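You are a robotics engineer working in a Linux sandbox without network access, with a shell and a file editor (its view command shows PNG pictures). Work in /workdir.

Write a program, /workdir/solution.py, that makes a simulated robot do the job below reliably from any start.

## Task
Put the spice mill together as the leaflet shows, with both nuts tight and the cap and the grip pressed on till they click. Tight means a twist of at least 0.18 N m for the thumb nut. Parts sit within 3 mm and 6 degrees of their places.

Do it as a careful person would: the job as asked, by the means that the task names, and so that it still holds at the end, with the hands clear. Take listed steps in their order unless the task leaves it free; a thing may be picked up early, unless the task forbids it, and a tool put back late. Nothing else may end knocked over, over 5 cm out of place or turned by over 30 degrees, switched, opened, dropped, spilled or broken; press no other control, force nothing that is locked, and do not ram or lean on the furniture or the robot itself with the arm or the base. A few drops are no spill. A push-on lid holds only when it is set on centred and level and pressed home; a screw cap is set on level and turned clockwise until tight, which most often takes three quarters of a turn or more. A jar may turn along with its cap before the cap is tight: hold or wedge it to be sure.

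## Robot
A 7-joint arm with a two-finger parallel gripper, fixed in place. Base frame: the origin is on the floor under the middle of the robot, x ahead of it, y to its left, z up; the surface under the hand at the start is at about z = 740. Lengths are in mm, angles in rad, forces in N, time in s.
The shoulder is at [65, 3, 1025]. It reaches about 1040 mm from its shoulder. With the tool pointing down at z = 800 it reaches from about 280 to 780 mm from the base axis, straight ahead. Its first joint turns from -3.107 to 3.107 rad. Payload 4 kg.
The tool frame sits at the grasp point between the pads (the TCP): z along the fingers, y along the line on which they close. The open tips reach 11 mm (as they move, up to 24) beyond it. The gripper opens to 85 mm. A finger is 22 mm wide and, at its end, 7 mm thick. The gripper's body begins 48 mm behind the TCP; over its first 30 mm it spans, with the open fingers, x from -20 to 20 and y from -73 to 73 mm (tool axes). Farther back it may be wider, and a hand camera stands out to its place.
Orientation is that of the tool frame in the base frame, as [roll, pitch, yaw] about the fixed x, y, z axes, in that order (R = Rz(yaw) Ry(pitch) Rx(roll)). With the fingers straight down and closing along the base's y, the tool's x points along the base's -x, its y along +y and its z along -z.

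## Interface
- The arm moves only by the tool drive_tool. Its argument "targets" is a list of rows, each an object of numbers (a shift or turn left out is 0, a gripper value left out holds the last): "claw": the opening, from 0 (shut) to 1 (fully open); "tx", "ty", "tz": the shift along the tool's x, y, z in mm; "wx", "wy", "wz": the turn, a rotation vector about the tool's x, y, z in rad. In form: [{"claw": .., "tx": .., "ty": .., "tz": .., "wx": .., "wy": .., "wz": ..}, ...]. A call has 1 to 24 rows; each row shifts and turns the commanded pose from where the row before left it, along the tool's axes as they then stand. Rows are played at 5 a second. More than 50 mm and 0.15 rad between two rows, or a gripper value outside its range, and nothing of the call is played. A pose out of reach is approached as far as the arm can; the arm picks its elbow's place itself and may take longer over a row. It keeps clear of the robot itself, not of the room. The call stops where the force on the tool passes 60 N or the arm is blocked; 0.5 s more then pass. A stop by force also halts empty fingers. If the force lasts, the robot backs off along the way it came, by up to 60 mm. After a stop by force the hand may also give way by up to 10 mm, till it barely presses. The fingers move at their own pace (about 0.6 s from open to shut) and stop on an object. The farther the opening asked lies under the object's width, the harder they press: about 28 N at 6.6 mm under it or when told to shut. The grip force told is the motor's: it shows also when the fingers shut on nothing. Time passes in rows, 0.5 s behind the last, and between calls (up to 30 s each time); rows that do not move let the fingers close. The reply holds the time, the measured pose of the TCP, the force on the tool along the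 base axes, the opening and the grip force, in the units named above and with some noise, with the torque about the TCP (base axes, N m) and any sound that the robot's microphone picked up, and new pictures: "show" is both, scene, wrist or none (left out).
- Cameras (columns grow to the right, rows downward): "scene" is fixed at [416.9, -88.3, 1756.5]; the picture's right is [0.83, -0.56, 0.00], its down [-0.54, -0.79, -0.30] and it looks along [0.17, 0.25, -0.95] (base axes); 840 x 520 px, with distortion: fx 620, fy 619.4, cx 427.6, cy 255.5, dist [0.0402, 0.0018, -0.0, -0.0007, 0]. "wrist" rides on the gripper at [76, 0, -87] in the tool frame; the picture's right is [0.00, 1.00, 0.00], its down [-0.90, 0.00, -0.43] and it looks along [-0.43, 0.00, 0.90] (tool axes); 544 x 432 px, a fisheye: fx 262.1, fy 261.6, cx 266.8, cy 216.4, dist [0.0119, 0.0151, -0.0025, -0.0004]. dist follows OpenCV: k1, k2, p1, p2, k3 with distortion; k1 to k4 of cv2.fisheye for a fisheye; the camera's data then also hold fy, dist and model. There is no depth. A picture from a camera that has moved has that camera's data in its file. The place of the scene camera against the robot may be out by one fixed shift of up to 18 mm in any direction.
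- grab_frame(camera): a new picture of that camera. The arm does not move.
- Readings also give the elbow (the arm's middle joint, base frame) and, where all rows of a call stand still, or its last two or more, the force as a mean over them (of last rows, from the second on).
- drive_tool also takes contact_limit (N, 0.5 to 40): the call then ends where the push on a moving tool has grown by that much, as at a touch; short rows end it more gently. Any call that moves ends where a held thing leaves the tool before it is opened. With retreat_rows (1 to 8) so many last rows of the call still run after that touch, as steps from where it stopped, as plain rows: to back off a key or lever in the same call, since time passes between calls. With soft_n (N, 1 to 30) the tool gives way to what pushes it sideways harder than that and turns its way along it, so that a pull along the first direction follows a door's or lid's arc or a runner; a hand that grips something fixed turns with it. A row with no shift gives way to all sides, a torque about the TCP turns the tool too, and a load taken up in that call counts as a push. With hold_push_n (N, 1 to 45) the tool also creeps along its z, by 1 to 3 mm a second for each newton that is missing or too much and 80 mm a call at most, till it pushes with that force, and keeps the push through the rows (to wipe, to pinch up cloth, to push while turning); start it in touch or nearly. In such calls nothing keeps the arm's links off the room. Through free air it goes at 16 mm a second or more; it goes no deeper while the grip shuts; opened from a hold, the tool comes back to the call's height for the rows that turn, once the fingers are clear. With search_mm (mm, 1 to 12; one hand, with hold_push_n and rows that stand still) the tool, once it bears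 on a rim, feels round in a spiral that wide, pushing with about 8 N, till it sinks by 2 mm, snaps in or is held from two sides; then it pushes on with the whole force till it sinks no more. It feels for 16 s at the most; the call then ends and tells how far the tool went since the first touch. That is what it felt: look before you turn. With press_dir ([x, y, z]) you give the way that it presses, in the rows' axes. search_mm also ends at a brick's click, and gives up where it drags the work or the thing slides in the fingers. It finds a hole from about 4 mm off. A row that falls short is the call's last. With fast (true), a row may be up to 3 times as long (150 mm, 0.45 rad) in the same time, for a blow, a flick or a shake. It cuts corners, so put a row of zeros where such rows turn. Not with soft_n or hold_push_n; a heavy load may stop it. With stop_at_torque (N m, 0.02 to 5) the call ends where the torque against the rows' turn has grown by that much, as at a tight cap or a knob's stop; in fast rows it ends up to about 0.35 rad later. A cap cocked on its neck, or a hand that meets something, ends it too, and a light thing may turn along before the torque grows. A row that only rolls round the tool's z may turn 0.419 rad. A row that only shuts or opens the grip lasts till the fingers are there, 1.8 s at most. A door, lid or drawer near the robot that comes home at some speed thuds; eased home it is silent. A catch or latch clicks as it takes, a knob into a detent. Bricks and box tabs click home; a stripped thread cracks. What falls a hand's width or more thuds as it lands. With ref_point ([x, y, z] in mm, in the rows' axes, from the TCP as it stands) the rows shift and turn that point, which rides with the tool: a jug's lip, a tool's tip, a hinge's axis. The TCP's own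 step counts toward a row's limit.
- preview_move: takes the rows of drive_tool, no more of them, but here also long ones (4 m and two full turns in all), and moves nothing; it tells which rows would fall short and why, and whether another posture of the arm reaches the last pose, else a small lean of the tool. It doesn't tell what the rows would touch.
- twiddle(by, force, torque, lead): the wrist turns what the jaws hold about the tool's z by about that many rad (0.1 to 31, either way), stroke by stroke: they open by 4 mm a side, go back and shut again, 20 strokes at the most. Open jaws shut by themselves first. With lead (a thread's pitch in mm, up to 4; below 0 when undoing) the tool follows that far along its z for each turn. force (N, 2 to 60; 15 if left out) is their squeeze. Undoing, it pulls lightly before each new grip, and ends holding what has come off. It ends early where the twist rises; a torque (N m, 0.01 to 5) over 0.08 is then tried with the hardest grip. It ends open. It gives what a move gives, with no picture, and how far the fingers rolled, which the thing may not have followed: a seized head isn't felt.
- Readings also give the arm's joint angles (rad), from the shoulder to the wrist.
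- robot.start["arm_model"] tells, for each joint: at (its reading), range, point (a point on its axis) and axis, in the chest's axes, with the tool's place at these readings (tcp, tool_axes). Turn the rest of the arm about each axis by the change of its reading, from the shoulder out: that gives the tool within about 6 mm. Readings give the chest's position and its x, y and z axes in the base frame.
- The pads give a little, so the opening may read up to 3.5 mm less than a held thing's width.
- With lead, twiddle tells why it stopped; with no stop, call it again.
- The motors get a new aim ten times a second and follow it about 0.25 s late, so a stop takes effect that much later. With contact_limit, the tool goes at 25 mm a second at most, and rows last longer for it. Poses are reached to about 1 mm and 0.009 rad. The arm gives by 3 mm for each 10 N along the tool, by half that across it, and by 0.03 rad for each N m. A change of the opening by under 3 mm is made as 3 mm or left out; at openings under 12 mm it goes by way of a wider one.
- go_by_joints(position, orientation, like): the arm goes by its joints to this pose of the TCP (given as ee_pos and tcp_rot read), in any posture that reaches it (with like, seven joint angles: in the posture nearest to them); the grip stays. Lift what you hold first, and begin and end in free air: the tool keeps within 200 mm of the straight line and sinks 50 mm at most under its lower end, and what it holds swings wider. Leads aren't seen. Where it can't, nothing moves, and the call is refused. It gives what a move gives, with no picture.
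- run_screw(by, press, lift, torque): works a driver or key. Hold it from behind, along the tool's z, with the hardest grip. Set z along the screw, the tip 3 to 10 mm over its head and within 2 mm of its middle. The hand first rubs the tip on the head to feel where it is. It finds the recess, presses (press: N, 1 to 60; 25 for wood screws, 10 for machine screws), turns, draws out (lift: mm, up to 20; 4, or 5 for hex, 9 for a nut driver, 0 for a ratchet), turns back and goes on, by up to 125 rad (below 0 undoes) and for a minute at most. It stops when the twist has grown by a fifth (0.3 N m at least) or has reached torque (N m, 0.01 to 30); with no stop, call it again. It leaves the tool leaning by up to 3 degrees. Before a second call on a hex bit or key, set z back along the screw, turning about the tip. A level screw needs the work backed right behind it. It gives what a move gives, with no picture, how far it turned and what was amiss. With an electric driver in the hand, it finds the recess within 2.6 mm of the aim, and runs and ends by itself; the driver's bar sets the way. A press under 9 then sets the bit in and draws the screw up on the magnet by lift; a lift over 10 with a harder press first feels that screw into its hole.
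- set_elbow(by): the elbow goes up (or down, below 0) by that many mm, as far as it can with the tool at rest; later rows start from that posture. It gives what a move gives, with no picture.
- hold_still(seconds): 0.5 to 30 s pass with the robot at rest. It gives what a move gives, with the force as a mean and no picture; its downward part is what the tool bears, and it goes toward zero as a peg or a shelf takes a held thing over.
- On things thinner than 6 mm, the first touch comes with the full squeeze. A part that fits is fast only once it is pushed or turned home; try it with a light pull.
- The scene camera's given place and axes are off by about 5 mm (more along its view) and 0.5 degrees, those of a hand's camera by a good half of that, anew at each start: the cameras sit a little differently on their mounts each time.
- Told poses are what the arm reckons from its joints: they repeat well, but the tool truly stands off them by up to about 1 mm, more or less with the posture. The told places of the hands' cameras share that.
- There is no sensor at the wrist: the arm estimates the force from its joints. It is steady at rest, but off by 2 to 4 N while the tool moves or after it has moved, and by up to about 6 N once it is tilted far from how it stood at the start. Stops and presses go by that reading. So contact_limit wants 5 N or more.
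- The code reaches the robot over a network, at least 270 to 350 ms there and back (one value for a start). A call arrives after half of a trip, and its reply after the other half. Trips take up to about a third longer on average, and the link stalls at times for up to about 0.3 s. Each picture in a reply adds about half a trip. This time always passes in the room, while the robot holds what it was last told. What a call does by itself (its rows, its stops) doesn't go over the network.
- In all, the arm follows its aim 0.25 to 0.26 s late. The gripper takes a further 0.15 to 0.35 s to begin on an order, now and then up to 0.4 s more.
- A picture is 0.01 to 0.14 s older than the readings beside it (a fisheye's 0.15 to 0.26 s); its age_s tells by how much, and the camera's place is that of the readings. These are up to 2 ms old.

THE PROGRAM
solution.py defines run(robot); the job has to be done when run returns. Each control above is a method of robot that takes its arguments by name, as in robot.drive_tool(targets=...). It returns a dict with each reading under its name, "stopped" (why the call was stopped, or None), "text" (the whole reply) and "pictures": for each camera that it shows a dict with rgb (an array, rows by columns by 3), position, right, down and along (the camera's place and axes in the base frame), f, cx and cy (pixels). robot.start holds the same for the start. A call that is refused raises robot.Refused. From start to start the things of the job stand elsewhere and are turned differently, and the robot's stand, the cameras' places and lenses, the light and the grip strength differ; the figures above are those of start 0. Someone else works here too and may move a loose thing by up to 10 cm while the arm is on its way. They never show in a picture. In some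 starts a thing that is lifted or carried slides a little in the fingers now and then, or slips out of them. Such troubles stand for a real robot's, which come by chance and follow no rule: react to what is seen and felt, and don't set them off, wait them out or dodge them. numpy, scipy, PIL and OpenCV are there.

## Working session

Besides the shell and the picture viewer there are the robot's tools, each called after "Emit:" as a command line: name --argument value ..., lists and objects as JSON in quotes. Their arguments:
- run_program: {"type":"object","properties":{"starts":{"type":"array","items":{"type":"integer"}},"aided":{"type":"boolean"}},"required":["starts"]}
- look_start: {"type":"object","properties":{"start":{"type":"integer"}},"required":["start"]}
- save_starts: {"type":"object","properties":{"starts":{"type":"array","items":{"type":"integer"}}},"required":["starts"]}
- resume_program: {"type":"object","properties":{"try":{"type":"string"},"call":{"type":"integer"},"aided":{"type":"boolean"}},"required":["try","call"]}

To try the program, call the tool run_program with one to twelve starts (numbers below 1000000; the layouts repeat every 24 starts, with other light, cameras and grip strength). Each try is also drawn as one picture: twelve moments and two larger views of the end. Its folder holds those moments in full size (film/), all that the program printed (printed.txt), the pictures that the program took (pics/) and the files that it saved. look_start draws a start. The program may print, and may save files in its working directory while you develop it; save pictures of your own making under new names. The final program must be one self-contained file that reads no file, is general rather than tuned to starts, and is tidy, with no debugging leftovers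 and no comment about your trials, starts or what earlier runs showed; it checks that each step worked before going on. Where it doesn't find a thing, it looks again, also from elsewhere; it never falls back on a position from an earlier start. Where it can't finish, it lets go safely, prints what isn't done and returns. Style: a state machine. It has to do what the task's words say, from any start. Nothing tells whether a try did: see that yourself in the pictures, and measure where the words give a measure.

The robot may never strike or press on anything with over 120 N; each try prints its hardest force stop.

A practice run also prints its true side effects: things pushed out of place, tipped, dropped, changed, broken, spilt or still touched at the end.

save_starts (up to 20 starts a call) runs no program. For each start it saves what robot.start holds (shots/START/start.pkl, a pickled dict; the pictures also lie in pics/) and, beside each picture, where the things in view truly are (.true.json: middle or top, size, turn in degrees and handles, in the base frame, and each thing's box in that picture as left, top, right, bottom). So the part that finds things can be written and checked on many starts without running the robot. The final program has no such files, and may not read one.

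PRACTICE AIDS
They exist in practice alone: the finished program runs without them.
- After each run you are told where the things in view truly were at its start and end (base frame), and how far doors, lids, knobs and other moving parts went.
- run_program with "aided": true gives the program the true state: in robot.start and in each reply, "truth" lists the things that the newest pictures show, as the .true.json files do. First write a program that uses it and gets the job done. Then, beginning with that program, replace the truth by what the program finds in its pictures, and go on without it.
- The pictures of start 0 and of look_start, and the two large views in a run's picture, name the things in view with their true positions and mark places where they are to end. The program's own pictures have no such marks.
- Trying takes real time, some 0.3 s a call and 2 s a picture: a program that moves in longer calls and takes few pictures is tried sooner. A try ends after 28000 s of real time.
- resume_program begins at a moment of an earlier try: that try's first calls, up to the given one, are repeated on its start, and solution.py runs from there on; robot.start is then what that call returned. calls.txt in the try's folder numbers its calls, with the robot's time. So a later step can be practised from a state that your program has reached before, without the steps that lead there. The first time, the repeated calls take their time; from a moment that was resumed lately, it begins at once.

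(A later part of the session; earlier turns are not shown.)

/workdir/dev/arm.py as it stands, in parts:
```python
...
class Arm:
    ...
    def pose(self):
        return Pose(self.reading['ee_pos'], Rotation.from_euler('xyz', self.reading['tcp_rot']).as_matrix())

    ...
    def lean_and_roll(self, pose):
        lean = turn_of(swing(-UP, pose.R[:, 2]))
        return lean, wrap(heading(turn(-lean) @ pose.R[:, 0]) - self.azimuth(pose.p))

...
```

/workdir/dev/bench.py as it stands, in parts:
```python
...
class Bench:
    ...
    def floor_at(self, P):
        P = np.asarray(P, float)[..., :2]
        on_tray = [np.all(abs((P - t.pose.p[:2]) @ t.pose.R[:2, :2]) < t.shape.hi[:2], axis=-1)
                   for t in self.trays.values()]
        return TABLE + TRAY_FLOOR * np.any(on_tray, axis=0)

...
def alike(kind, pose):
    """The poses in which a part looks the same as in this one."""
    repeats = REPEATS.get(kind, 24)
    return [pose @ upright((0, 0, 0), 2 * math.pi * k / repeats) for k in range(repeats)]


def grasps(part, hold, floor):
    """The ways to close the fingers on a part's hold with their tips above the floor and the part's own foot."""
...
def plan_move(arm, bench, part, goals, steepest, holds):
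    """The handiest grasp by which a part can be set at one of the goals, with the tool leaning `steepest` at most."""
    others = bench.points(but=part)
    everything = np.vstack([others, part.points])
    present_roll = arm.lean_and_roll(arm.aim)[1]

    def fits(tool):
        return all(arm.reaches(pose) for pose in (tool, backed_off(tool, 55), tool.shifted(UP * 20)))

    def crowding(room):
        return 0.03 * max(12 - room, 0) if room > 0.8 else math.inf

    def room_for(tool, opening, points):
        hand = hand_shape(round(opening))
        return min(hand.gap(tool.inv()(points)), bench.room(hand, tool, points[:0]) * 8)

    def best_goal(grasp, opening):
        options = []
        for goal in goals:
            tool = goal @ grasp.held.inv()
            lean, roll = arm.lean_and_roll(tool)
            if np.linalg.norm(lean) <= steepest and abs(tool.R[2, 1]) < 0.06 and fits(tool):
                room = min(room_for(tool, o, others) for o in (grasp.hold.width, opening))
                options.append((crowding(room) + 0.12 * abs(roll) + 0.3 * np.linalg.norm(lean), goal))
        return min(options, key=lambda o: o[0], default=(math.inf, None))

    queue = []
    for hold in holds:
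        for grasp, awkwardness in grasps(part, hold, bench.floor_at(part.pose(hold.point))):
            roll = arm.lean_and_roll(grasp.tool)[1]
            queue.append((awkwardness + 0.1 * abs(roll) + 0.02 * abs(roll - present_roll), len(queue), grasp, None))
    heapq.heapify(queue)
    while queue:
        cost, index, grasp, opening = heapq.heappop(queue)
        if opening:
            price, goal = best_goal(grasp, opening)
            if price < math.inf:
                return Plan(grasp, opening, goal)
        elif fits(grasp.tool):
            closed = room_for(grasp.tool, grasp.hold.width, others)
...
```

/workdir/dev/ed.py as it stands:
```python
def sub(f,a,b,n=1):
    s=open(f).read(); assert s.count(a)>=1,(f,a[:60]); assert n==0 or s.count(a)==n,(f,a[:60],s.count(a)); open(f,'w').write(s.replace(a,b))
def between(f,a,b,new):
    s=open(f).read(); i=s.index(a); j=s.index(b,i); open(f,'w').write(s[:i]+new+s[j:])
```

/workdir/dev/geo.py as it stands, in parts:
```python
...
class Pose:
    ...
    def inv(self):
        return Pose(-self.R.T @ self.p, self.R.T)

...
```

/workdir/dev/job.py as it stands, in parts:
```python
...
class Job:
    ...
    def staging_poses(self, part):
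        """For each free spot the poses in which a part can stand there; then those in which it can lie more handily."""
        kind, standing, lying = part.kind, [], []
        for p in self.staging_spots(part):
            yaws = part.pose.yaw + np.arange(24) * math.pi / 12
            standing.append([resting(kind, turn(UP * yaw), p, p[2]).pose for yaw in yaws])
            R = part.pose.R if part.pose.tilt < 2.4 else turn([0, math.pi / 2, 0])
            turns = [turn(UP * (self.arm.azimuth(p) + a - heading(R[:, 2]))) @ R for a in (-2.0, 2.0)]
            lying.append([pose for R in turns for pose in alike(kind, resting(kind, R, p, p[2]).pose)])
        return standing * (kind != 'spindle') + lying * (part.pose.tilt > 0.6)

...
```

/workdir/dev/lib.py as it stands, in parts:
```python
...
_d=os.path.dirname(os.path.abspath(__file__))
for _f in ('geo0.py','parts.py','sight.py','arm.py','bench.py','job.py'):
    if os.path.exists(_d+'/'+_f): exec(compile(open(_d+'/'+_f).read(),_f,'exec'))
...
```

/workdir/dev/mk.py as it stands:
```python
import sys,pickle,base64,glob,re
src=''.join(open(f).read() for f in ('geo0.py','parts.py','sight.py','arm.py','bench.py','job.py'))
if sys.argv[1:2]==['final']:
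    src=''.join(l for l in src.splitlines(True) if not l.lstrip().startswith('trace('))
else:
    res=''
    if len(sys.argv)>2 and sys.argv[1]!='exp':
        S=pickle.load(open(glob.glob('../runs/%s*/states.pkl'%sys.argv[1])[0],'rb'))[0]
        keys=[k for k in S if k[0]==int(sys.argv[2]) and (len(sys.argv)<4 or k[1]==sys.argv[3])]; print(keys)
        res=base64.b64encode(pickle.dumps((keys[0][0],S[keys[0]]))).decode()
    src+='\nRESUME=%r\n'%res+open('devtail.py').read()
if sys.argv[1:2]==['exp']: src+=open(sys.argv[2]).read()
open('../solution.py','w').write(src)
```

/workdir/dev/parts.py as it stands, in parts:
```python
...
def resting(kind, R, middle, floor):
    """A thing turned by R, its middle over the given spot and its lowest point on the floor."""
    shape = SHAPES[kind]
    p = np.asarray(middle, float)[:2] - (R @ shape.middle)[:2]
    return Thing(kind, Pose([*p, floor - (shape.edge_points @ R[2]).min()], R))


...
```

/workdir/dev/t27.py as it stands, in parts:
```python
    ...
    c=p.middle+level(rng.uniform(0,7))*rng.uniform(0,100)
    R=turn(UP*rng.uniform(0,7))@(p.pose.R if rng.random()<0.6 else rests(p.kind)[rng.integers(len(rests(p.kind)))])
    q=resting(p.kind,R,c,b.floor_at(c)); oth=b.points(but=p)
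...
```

```bash
cd /workdir/dev && python - <<'E'
from ed import *
between('bench.py',"    def best_goal(grasp, opening):","    heapq.heapify",'''    def goals_for(grasp):
        _, bank, down = (goal_ups @ grasp.held.R.T).T
        return [goals[k] for k in np.flatnonzero((abs(bank) < 0.06) & (-down >= math.cos(steepest)))]

    def best_goal(grasp, opening):
        options = []
        for goal in goals_for(grasp):
            tool = goal @ grasp.held.inv()
            if room_for(tool, opening, others[:0]) > 0.8 and fits(tool):
                lean, roll = arm.lean_and_roll(tool)
                room = min(room_for(tool, o, others) for o in (grasp.hold.width, opening))
                options.append((crowding(room) + 0.12 * abs(roll) + 0.3 * np.linalg.norm(lean), goal))
        return min(options, key=lambda o: o[0], default=(math.inf, None))

    queue = []
    for hold in holds:
        for grasp, awkwardness in grasps(part, hold, bench.floor_at(part.pose(hold.point))):
            if goals_for(grasp):
                roll = arm.lean_and_roll(grasp.tool)[1]
                queue.append((awkwardness + 0.1 * abs(roll) + 0.02 * abs(roll - present_roll), len(queue), grasp, None))
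''')
sub('bench.py',"    present_roll = arm.lean_and_roll(arm.aim)[1]\n","    present_roll = arm.lean_and_roll(arm.aim)[1]\n    goal_ups = np.array([goal.R[2] for goal in goals])\n")
sub('job.py',"lying.append([pose for R in turns for pose in alike(kind, resting(kind, R, p, p[2]).pose)])","""drop = 6 * (part.pose.tilt > 2.4)
            lying.append([pose for R in turns for pose in alike(kind, resting(kind, R, p, p[2] + drop).pose)])""")
E
sed -i 's/rng.random()<0.6/rng.random()<0.3/' t27.py
(python t27.py 1 240 > o1.txt 2>&1 &) ; python t27.py 2 240 > o2.txt 2>&1; sleep 30; cat o1.txt o2.txt
```

```text
FAIL arm [ 425.49 -358.93  750.9 ] r=512 tilt 90 gap 58 1s
FAIL arm [591.95 324.12 755.5 ] r=623 tilt 90 gap 7 2s
FAIL cover [652.53 359.37 749.6 ] r=693 tilt 180 gap 31 0s
FAIL cover [ 567.05 -137.67  749.6 ] r=525 tilt 180 gap 7 0s
FAIL arm [596.92 293.5  755.5 ] r=612 tilt 90 gap 20 0s
FAIL cap [773.18 274.55 753.54] r=764 tilt 90 gap 11 1s
FAIL cover [ 662.39 -206.39  749.6 ] r=637 tilt 180 gap 22 0s
FAIL cover [ 622.83 -186.78  749.6 ] r=593 tilt 180 gap 20 0s
FAIL arm [ 591.73 -166.68  755.5 ] r=557 tilt 90 gap 16 1s
FAIL arm [656.   306.81 755.5 ] r=670 tilt 90 gap 36 0s
FAIL grip [ 383.38 -226.41  756.85] r=395 tilt 180 gap 136 3s
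FAIL cover [ 560.86 -146.58  749.6 ] r=522 tilt 180 gap 12 0s
FAIL cap [768.12 210.91 748.5 ] r=739 tilt 180 gap 6 1s
FAIL drawer [659.19 306.9  761.6 ] r=673 tilt 180 gap 4 0s
FAIL arm [ 389.08 -397.09  750.9 ] r=516 tilt 90 gap 130 1s
FAIL cap [ 670.28 -312.71  753.54] r=686 tilt 90 gap 8 1s
FAIL nut [660.74 429.65 747.25] r=738 tilt 180 gap 3 1s
FAIL arm [ 620.88 -176.1   755.5 ] r=588 tilt 90 gap 26 1s
FAIL deck [353.12 773.28 755.45] r=827 tilt 180 gap 4 0s
FAIL arm [603.62 307.45 755.5 ] r=624 tilt 90 gap 20 1s
FAIL cap [ 644.31 -363.21  753.54] r=688 tilt 90 gap 12 1s
FAIL cap [814.16 203.04 748.94] r=781 tilt 90 gap 43 1s
FAIL arm [ 550.99 -491.28  750.9 ] r=695 tilt 90 gap 104 0s
FAIL arm [ 580.15 -264.52  755.5 ] r=583 tilt 90 gap 8 1s
FAIL cover [648.81 352.87 749.6 ] r=686 tilt 180 gap 28 0s
FAIL cover [ 593.11 -217.91  749.6 ] r=576 tilt 180 gap 33 0s
FAIL cover [ 645.24 -204.63  749.6 ] r=620 tilt 180 gap 20 0s
FAIL arm [591.85 327.19 755.5 ] r=624 tilt 90 gap 15 1s
FAIL cover [626.54 356.84 749.6 ] r=669 tilt 180 gap 17 0s
Counter({'grip': 108, 'nut': 76, 'collar': 50, 'cap': 49, 'arm': 41, 'cover': 39, 'body': 37, 'ring': 21, 'drawer': 9, 'hopper': 4, 'deck': 3}) Counter({'arm': 11, 'cover': 9, 'cap': 5, 'grip': 1, 'drawer': 1, 'nut': 1, 'deck': 1}) {'cover': 3, 'nut': 6, 'grip': 3, 'arm': 2, 'ring': 1, 'collar': 1, 'cap': 4, 'body': 0, 'hopper': 0, 'drawer': 1, 'deck': 0}
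FAIL arm [598.67 294.16 761.67] r=614 tilt 171 gap 23 0s
FAIL cover [ 650.49 -141.36  749.6 ] r=607 tilt 180 gap 10 0s
FAIL arm [ 495.21 -458.33  750.9 ] r=632 tilt 90 gap 28 0s
FAIL cover [ 621.38 -170.17  749.6 ] r=586 tilt 180 gap 24 0s
FAIL cover [ 705.57 -191.21  749.6 ] r=673 tilt 180 gap 8 0s
FAIL drawer [241.58 733.51 778.95] r=756 tilt 90 gap 19 0s
FAIL arm [605.49 329.74 761.67] r=637 tilt 171 gap 10 1s
FAIL arm [ 606.55 -188.25  755.5 ] r=578 tilt 90 gap 28 1s
FAIL cover [ 672.82 -145.96  749.6 ] r=630 tilt 180 gap 14 0s
FAIL arm [ 534.9  -426.49  757.07] r=638 tilt 171 gap 13 0s
FAIL arm [ 415.07 -335.01  757.07] r=488 tilt 171 gap 57 0s
FAIL arm [ 579.1  -142.26  755.5 ] r=538 tilt 90 gap 5 5s
FAIL arm [ 433.   -357.34  750.9 ] r=516 tilt 90 gap 49 1s
FAIL drawer [250.01 741.38 778.95] r=765 tilt 90 gap 8 0s
FAIL cap [ 702.44 -350.42  748.5 ] r=732 tilt 0 gap 4 2s
FAIL cover [ 613.81 -195.49  749.6 ] r=588 tilt 180 gap 19 0s
FAIL cover [ 698.27 -140.49  749.6 ] r=653 tilt 180 gap 33 0s
FAIL arm [ 410.51 -348.86  750.9 ] r=494 tilt 90 gap 75 0s
FAIL arm [ 476.48 -158.53  750.9 ] r=446 tilt 90 gap 8 1s
FAIL arm [ 470.69 -170.94  750.9 ] r=445 tilt 90 gap 19 0s
FAIL cover [ 562.74 -221.78  749.6 ] r=549 tilt 180 gap 11 0s
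FAIL hopper [ 821.24 -275.44  762.  ] r=810 tilt 180 gap 7 0s
FAIL arm [ 540.12 -430.66  750.9 ] r=645 tilt 90 gap 11 1s
FAIL cover [ 661.86 -135.    749.6 ] r=617 tilt 180 gap 25 0s
FAIL arm [593.09 294.75 761.67] r=609 tilt 171 gap 20 0s
FAIL arm [ 582.53 -218.36  755.5 ] r=566 tilt 90 gap 26 0s
FAIL cover [ 627.49 -143.79  749.6 ] r=585 tilt 180 gap 31 0s
FAIL arm [ 564.37 -158.04  755.5 ] r=529 tilt 90 gap 11 0s
FAIL arm [ 597.03 -166.88  755.5 ] r=562 tilt 90 gap 14 1s
FAIL cover [ 663.48 -134.74  749.6 ] r=618 tilt 180 gap 3 0s
Counter({'grip': 122, 'nut': 89, 'collar': 41, 'cap': 37, 'arm': 34, 'ring': 30, 'cover': 29, 'body': 25, 'drawer': 8, 'hopper': 6, 'deck': 2}) Counter({'arm': 16, 'cover': 10, 'drawer': 2, 'cap': 1, 'hopper': 1}) {'deck': 0, 'grip': 1, 'collar': 1, 'body': 0, 'nut': 4, 'cover': 3, 'arm': 5, 'hopper': 2, 'ring': 3, 'cap': 4, 'drawer': 1}
```

```bash
cd /workdir/dev && python mk.py && python -m pyflakes ../solution.py 2>&1 | head
```

```text
python3.13: No module named pyflakes
```

Emit:
run_program --starts '[34,35,36,39,40,42,43,44]'

```text
start 34: the program ran to its end; ended at 996 s after 241 calls; force stops 0; side effects: none; picture: runs/022_start34/film.png
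truly, at the start (base frame, mm): spice mill body middle [681.0, -11.0, 792.0], turned -31.0 degrees; spice catcher middle [651.0, 280.0, 762.0], turned -83.0 degrees; mill deck middle [752.0, 253.0, 756.0], turned -83.0 degrees; grinding ring middle [579.0, 170.0, 755.0], turned -83.0 degrees; grinding spindle middle [665.0, 171.0, 805.0], turned -83.0 degrees; brass hopper middle [744.0, -270.0, 767.0], turned -90.0 degrees; hopper cover middle [654.0, -210.0, 750.0], turned -90.0 degrees; red collar middle [654.0, -290.0, 750.0], turned -90.0 degrees; crank arm middle [562.0, -229.0, 756.0], turned -90.0 degrees; thumb nut middle [561.0, 309.0, 752.0], turned -83.0 degrees; thumb nut middle [569.0, 247.0, 752.0], turned -83.0 degrees; spindle cap middle [654.0, -350.0, 753.0], turned -90.0 degrees; crank grip middle [580.0, -455.0, 753.0], turned -31.0 degrees; teal mill tray middle [661.0, 241.0, 749.0], turned -83.0 degrees
truly, at the end (base frame, mm): spice mill body middle [556.0, -10.0, 792.0], turned -91.0 degrees; spice catcher middle [544.0, -9.0, 771.0], turned -91.0 degrees; mill deck middle [557.0, -10.0, 821.0], turned -91.0 degrees; grinding ring middle [557.0, -10.0, 822.0], turned -124.0 degrees; brass hopper middle [557.0, -10.0, 854.0], turned -91.0 degrees; hopper cover middle [557.0, -10.0, 881.0], turned -47.0 degrees; red collar middle [557.0, -10.0, 891.0], turned -68.0 degrees; crank arm middle [558.0, -47.0, 906.0], turned -89.0 degrees; thumb nut middle [558.0, 58.0, 843.0], turned -154.0 degrees; thumb nut middle [554.0, -78.0, 843.0], turned -143.0 degrees; spindle cap middle [558.0, -10.0, 915.0], turned 19.0 degrees; crank grip middle [559.0, -86.0, 920.0], turned -77.0 degrees; teal mill tray middle [661.0, 241.0, 749.0], turned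 -83.0 degrees; blue mill tray middle [652.0, -270.0, 746.0], turned -90.0 degrees

start 35: the program ran to its end; ended at 1159 s after 280 calls; force stops 0; side effects: none; picture: runs/022_start35/film.png
truly, at the start (base frame, mm): spice mill body middle [608.0, -87.0, 792.0], turned -166.0 degrees; spice catcher middle [640.0, 205.0, 762.0], turned -82.0 degrees; mill deck middle [741.0, 179.0, 756.0], turned -82.0 degrees; grinding ring middle [570.0, 93.0, 755.0], turned -82.0 degrees; grinding spindle middle [655.0, 96.0, 805.0], turned -82.0 degrees; brass hopper middle [744.0, -370.0, 767.0], turned -90.0 degrees; hopper cover middle [654.0, -310.0, 750.0], turned -90.0 degrees; red collar middle [654.0, -390.0, 750.0], turned -90.0 degrees; crank arm middle [606.0, -557.0, 751.0], turned -120.0 degrees; thumb nut middle [550.0, 232.0, 752.0], turned -82.0 degrees; thumb nut middle [559.0, 171.0, 752.0], turned -82.0 degrees; spindle cap middle [654.0, -450.0, 753.0], turned -90.0 degrees; crank grip middle [540.0, -419.0, 759.0], turned 2.0 degrees; teal mill tray middle [650.0, 166.0, 749.0], turned -82.0 degrees
truly, at the end (base frame, mm): spice mill body middle [554.0, -103.0, 792.0], turned -102.0 degrees; spice catcher middle [543.0, -100.0, 771.0], turned -102.0 degrees; mill deck middle [555.0, -104.0, 821.0], turned -102.0 degrees; grinding ring middle [555.0, -104.0, 822.0], turned -133.0 degrees; brass hopper middle [554.0, -103.0, 854.0], turned -102.0 degrees; hopper cover middle [554.0, -103.0, 881.0], turned -27.0 degrees; red collar middle [554.0, -104.0, 891.0], turned -63.0 degrees; crank arm middle [548.0, -141.0, 905.0], turned -100.0 degrees; thumb nut middle [540.0, -170.0, 843.0], turned 162.0 degrees; thumb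 nut middle [569.0, -37.0, 843.0], turned -153.0 degrees; spindle cap middle [554.0, -104.0, 915.0], turned -51.0 degrees; crank grip middle [541.0, -179.0, 920.0], turned 52.0 degrees; teal mill tray middle [650.0, 166.0, 749.0], turned -82.0 degrees; blue mill tray middle [652.0, -370.0, 746.0], turned -90.0 degrees
hopper cover: it is not clearly where it was
crank arm: stopped in row 8: the held thing left the tool; the commanded pose is now the measured one

start 36: the program ran to its end; ended at 1003 s after 244 calls; force stops 0; side effects: none; picture: runs/022_start36/film.png
truly, at the start (base frame, mm): spice mill body middle [670.0, 32.0, 792.0], turned -30.0 degrees; spice catcher middle [668.0, 326.0, 762.0], turned -91.0 degrees; mill deck middle [764.0, 285.0, 756.0], turned -91.0 degrees; grinding ring middle [581.0, 227.0, 755.0], turned -91.0 degrees; grinding spindle middle [666.0, 216.0, 805.0], turned -91.0 degrees; brass hopper middle [744.0, -220.0, 767.0], turned -90.0 degrees; hopper cover middle [654.0, -160.0, 750.0], turned -90.0 degrees; red collar middle [654.0, -240.0, 750.0], turned -90.0 degrees; crank arm middle [600.0, -405.0, 751.0], turned -143.0 degrees; thumb nut middle [583.0, 367.0, 752.0], turned -91.0 degrees; thumb nut middle [582.0, 305.0, 752.0], turned -91.0 degrees; spindle cap middle [654.0, -300.0, 753.0], turned -90.0 degrees; crank grip middle [497.0, -242.0, 753.0], turned 73.0 degrees; blue mill tray middle [652.0, -220.0, 746.0], turned -90.0 degrees; teal mill tray middle [672.0, 286.0, 749.0], turned -91.0 degrees; spice mill leaflet middle [933.0, 33.0, 873.0], turned -90.0 degrees
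truly, at the end (base frame, mm): spice mill body middle [562.0, 39.0, 792.0], turned -86.0 degrees; spice catcher middle [549.0, 38.0, 771.0], turned -86.0 degrees; mill deck middle [563.0, 38.0, 821.0], turned -86.0 degrees; grinding ring middle [563.0, 39.0, 822.0], turned -122.0 degrees; brass hopper middle [563.0, 40.0, 854.0], turned -86.0 degrees; hopper cover middle [563.0, 40.0, 881.0], turned -51.0 degrees; red collar middle [563.0, 40.0, 891.0], turned -64.0 degrees; crank arm middle [566.0, 2.0, 906.0], turned -86.0 degrees; thumb nut middle [558.0, 107.0, 843.0], turned -171.0 degrees; thumb nut middle [566.0, -29.0, 843.0], turned -136.0 degrees; spindle cap middle [563.0, 39.0, 915.0], turned -24.0 degrees; crank grip middle [569.0, -37.0, 920.0], turned 179.0 degrees; blue mill tray middle [652.0, -220.0, 746.0], turned -90.0 degrees; teal mill tray middle [672.0, 286.0, 749.0], turned -91.0 degrees

start 39: the program ran to its end; ended at 1025 s after 247 calls; force stops 0; side effects: none; picture: runs/022_start39/film.png
truly, at the start (base frame, mm): spice mill body middle [506.0, 503.0, 792.0], turned -136.0 degrees; spice catcher middle [301.0, 679.0, 762.0], turned -42.0 degrees; mill deck middle [395.0, 724.0, 756.0], turned -42.0 degrees; grinding ring middle [319.0, 548.0, 755.0], turned -42.0 degrees; grinding spindle middle [383.0, 605.0, 805.0], turned -42.0 degrees; brass hopper middle [753.0, 378.0, 767.0], turned -39.0 degrees; hopper cover middle [650.0, 345.0, 750.0], turned -39.0 degrees; red collar middle [712.0, 295.0, 750.0], turned -39.0 degrees; crank arm middle [607.0, 261.0, 756.0], turned -39.0 degrees; thumb nut middle [214.0, 642.0, 752.0], turned -42.0 degrees; thumb nut middle [260.0, 601.0, 752.0], turned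 -42.0 degrees; spindle cap middle [759.0, 257.0, 753.0], turned -39.0 degrees; crank grip middle [699.0, 155.0, 759.0], turned -160.0 degrees
truly, at the end (base frame, mm): spice mill body middle [407.0, 368.0, 792.0], turned -44.0 degrees; spice catcher middle [397.0, 359.0, 771.0], turned -43.0 degrees; mill deck middle [407.0, 367.0, 821.0], turned -44.0 degrees; grinding ring middle [407.0, 367.0, 822.0], turned -67.0 degrees; brass hopper middle [407.0, 368.0, 854.0], turned -44.0 degrees; hopper cover middle [407.0, 369.0, 881.0], turned 0.0 degrees; red collar middle [408.0, 369.0, 891.0], turned -17.0 degrees; crank arm middle [436.0, 343.0, 905.0], turned -43.0 degrees; thumb nut middle [456.0, 321.0, 843.0], turned -139.0 degrees; thumb nut middle [357.0, 415.0, 843.0], turned -100.0 degrees; spindle cap middle [408.0, 368.0, 915.0], turned 28.0 degrees; crank grip middle [464.0, 317.0, 920.0], turned 86.0 degrees; blue mill tray middle [695.0, 306.0, 746.0], turned -39.0 degrees; teal mill tray middle [334.0, 656.0, 749.0], turned -42.0 degrees

start 40: the program ran to its end; ended at 1077 s after 267 calls; force stops 0; side effects: none; picture: runs/022_start40/film.png
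truly, at the start (base frame, mm): spice mill body middle [655.0, -89.0, 792.0], turned -90.0 degrees; spice catcher middle [667.0, 222.0, 762.0], turned -94.0 degrees; mill deck middle [761.0, 176.0, 756.0], turned -94.0 degrees; grinding ring middle [575.0, 128.0, 755.0], turned -94.0 degrees; grinding spindle middle [660.0, 113.0, 805.0], turned -94.0 degrees; brass hopper middle [744.0, -320.0, 767.0], turned -90.0 degrees; hopper cover middle [654.0, -260.0, 750.0], turned -90.0 degrees; red collar middle [654.0, -340.0, 750.0], turned -90.0 degrees; crank arm middle [495.0, -322.0, 751.0], turned 76.0 degrees; thumb nut middle [584.0, 268.0, 752.0], turned -94.0 degrees; thumb nut middle [580.0, 206.0, 752.0], turned -94.0 degrees; spindle cap middle [654.0, -400.0, 753.0], turned -90.0 degrees; crank grip middle [641.0, -486.0, 753.0], turned 78.0 degrees
truly, at the end (base frame, mm): spice mill body middle [560.0, -66.0, 792.0], turned -97.0 degrees; spice catcher middle [548.0, -65.0, 771.0], turned -98.0 degrees; mill deck middle [561.0, -67.0, 821.0], turned -97.0 degrees; brass hopper middle [560.0, -66.0, 854.0], turned -97.0 degrees; hopper cover middle [560.0, -66.0, 881.0], turned -61.0 degrees; red collar middle [560.0, -66.0, 891.0], turned -75.0 degrees; crank arm middle [556.0, -104.0, 905.0], turned -96.0 degrees; thumb nut middle [552.0, -133.0, 843.0], turned 166.0 degrees; thumb nut middle [569.0, 2.0, 843.0], turned -156.0 degrees; spindle cap middle [560.0, -67.0, 915.0], turned -58.0 degrees; crank grip middle [552.0, -142.0, 920.0], turned 63.0 degrees; teal mill tray middle [669.0, 182.0, 749.0], turned -94.0 degrees; blue mill tray middle [652.0, -320.0, 746.0], turned -90.0 degrees

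start 42: the program ran to its end; ended at 1014 s after 242 calls; force stops 0; side effects: none; picture: runs/022_start42/film.png
truly, at the start (base frame, mm): spice mill body middle [586.0, 75.0, 792.0], turned 107.0 degrees; spice catcher middle [658.0, 362.0, 762.0], turned -89.0 degrees; mill deck middle [755.0, 324.0, 756.0], turned -89.0 degrees; grinding ring middle [574.0, 261.0, 755.0], turned -89.0 degrees; grinding spindle middle [659.0, 252.0, 805.0], turned -89.0 degrees; brass hopper middle [765.0, -216.0, 767.0], turned -94.0 degrees; hopper cover middle [679.0, -150.0, 750.0], turned -94.0 degrees; red collar middle [674.0, -230.0, 750.0], turned -94.0 degrees; crank arm middle [587.0, -200.0, 756.0], turned -94.0 degrees; thumb nut middle [572.0, 401.0, 752.0], turned -89.0 degrees; thumb nut middle [572.0, 339.0, 752.0], turned -89.0 degrees; spindle cap middle [670.0, -290.0, 753.0], turned -94.0 degrees; crank grip middle [515.0, -192.0, 753.0], turned -173.0 degrees; teal mill tray middle [663.0, 322.0, 749.0], turned -89.0 degrees
truly, at the end (base frame, mm): spice mill body middle [553.0, 54.0, 792.0], turned -84.0 degrees; spice catcher middle [540.0, 54.0, 771.0], turned -84.0 degrees; mill deck middle [553.0, 54.0, 821.0], turned -83.0 degrees; grinding ring middle [554.0, 54.0, 822.0], turned -111.0 degrees; brass hopper middle [553.0, 53.0, 854.0], turned -84.0 degrees; hopper cover middle [554.0, 53.0, 881.0], turned -55.0 degrees; red collar middle [554.0, 53.0, 891.0], turned -51.0 degrees; crank arm middle [559.0, 15.0, 905.0], turned -83.0 degrees; thumb nut middle [560.0, -13.0, 843.0], turned 171.0 degrees; thumb nut middle [545.0, 122.0, 843.0], turned -137.0 degrees; spindle cap middle [554.0, 52.0, 915.0], turned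 -26.0 degrees; crank grip middle [564.0, -23.0, 919.0], turned 5.0 degrees; blue mill tray middle [673.0, -210.0, 746.0], turned -94.0 degrees; teal mill tray middle [663.0, 322.0, 749.0], turned -89.0 degrees

start 43: the program ran to its end; ended at 1046 s after 247 calls; force stops 0; side effects: none; picture: runs/022_start43/film.png
truly, at the start (base frame, mm): spice mill body middle [534.0, 506.0, 792.0], turned 149.0 degrees; spice catcher middle [289.0, 695.0, 762.0], turned -41.0 degrees; mill deck middle [383.0, 742.0, 756.0], turned -41.0 degrees; grinding ring middle [309.0, 565.0, 755.0], turned -41.0 degrees; grinding spindle middle [372.0, 623.0, 805.0], turned -41.0 degrees; brass hopper middle [752.0, 371.0, 767.0], turned -45.0 degrees; hopper cover middle [646.0, 349.0, 750.0], turned -45.0 degrees; red collar middle [703.0, 293.0, 750.0], turned -45.0 degrees; crank arm middle [772.0, 82.0, 751.0], turned 41.0 degrees; thumb nut middle [203.0, 657.0, 752.0], turned -41.0 degrees; thumb nut middle [250.0, 616.0, 752.0], turned -41.0 degrees; spindle cap middle [745.0, 250.0, 753.0], turned -45.0 degrees; crank grip middle [705.0, 206.0, 759.0], turned 82.0 degrees; blue mill tray middle [687.0, 305.0, 746.0], turned -45.0 degrees
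truly, at the end (base frame, mm): spice mill body middle [394.0, 380.0, 792.0], turned -42.0 degrees; spice catcher middle [386.0, 371.0, 771.0], turned -42.0 degrees; mill deck middle [395.0, 379.0, 821.0], turned -42.0 degrees; grinding ring middle [395.0, 379.0, 822.0], turned -59.0 degrees; brass hopper middle [395.0, 381.0, 854.0], turned -42.0 degrees; hopper cover middle [394.0, 381.0, 881.0], turned 2.0 degrees; red collar middle [395.0, 381.0, 891.0], turned -20.0 degrees; crank arm middle [423.0, 356.0, 906.0], turned -41.0 degrees; thumb nut middle [344.0, 425.0, 843.0], turned -153.0 degrees; thumb nut middle [445.0, 335.0, 843.0], turned -98.0 degrees; spindle cap middle [395.0, 381.0, 915.0], turned 10.0 degrees; crank grip middle [452.0, 330.0, 920.0], turned -27.0 degrees; blue mill tray middle [687.0, 305.0, 746.0], turned -45.0 degrees; teal mill tray middle [322.0, 673.0, 749.0], turned -41.0 degrees

start 44: the program ran to its end; ended at 1125 s after 275 calls; force stops 0; side effects: none; picture: runs/022_start44/film.png
truly, at the start (base frame, mm): spice mill body middle [635.0, 14.0, 792.0], turned -5.0 degrees; spice catcher middle [647.0, 345.0, 762.0], turned -83.0 degrees; mill deck middle [748.0, 317.0, 756.0], turned -83.0 degrees; grinding ring middle [575.0, 236.0, 755.0], turned -83.0 degrees; grinding spindle middle [660.0, 236.0, 805.0], turned -83.0 degrees; brass hopper middle [754.0, -241.0, 767.0], turned -88.0 degrees; hopper cover middle [662.0, -184.0, 750.0], turned -88.0 degrees; red collar middle [664.0, -264.0, 750.0], turned -88.0 degrees; crank arm middle [571.0, -206.0, 756.0], turned -88.0 degrees; thumb nut middle [558.0, 375.0, 752.0], turned -83.0 degrees; thumb nut middle [565.0, 313.0, 752.0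], turned -83.0 degrees; spindle cap middle [666.0, -324.0, 753.0], turned -88.0 degrees; crank grip middle [482.0, -269.0, 753.0], turned 179.0 degrees
truly, at the end (base frame, mm): spice mill body middle [558.0, 31.0, 792.0], turned -87.0 degrees; spice catcher middle [546.0, 30.0, 771.0], turned -87.0 degrees; mill deck middle [559.0, 31.0, 821.0], turned -87.0 degrees; grinding ring middle [560.0, 31.0, 822.0], turned -124.0 degrees; brass hopper middle [559.0, 31.0, 854.0], turned -87.0 degrees; hopper cover middle [559.0, 32.0, 881.0], turned -55.0 degrees; red collar middle [560.0, 32.0, 891.0], turned -63.0 degrees; crank arm middle [562.0, -6.0, 906.0], turned -87.0 degrees; thumb nut middle [554.0, 99.0, 843.0], turned 168.0 degrees; thumb nut middle [563.0, -37.0, 843.0], turned -138.0 degrees; spindle cap middle [560.0, 31.0, 915.0], turned -11.0 degrees; crank grip middle [564.0, -45.0, 920.0], turned -31.0 degrees; blue mill tray middle [662.0, -245.0, 746.0], turned -88.0 degrees; teal mill tray middle [657.0, 306.0, 749.0], turned -83.0 degrees
first thumb nut: the fingers did not close on it
second thumb nut: it is not clearly where it was
```

```bash
cd /workdir/dev; ls; wc -l geo0.py parts.py sight.py arm.py bench.py job.py; cat tr.sh; ls /workdir | head -50
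```

```text
arm.py
base.py
bench.py
col.py
devtail.py
dims.py
e1.py
e2.py
e3.py
e4.py
e5.py
ed.py
exp1.py
exp2.py
fing.py
fing2.py
fit.pkl
geo.py
geo0.py
job.py
lib.py
m1.png
m2.png
m3.png
mk.py
mk.sh
mont.py
o1.txt
o2.txt
ov.py
parts.py
show.py
sight.py
sight_old.py
st1.py
st2.py
t.png
t1.py
t10.py
t11.py
t12.py
t13.py
t14.py
t15.py
t16.py
t17.py
t18.py
t19.py
t2.py
t20.py
t21.py
t22.py
t23.py
t24.py
t25.py
t26.py
t27.py
t3.py
t4.py
t5.py
t6.py
t7.py
t8.py
t9.py
tr.sh
  300 geo0.py
  124 parts.py
  389 sight.py
  196 arm.py
  210 bench.py
  786 job.py
 2005 total
#!/bin/bash
# tr.sh run [from-pattern] : compact trace
f=$(ls -d ../runs/$1* | head -1)/trace.txt
sed -n "/${2:-LOCATE body}/,\$p" $f | grep -v -E "${X:-== (PICK|AIM|INSERT|FASTEN|CHECK|SET_DOWN)}" | sed -E 's/stopped in row [0-9]+: the force on the tool changed by as much as was asked.*/TOUCH/; s/. stopped in row 3: it sank and bears again, or is held from two sides; the commanded pose is now the measured one/SANK/; s/the tool went since the first touch://; s/  +/ /g; s/\[ /[/g' | cut -c1-${W:-260}
dev
pics
runs
shots
solution.py
start0
```

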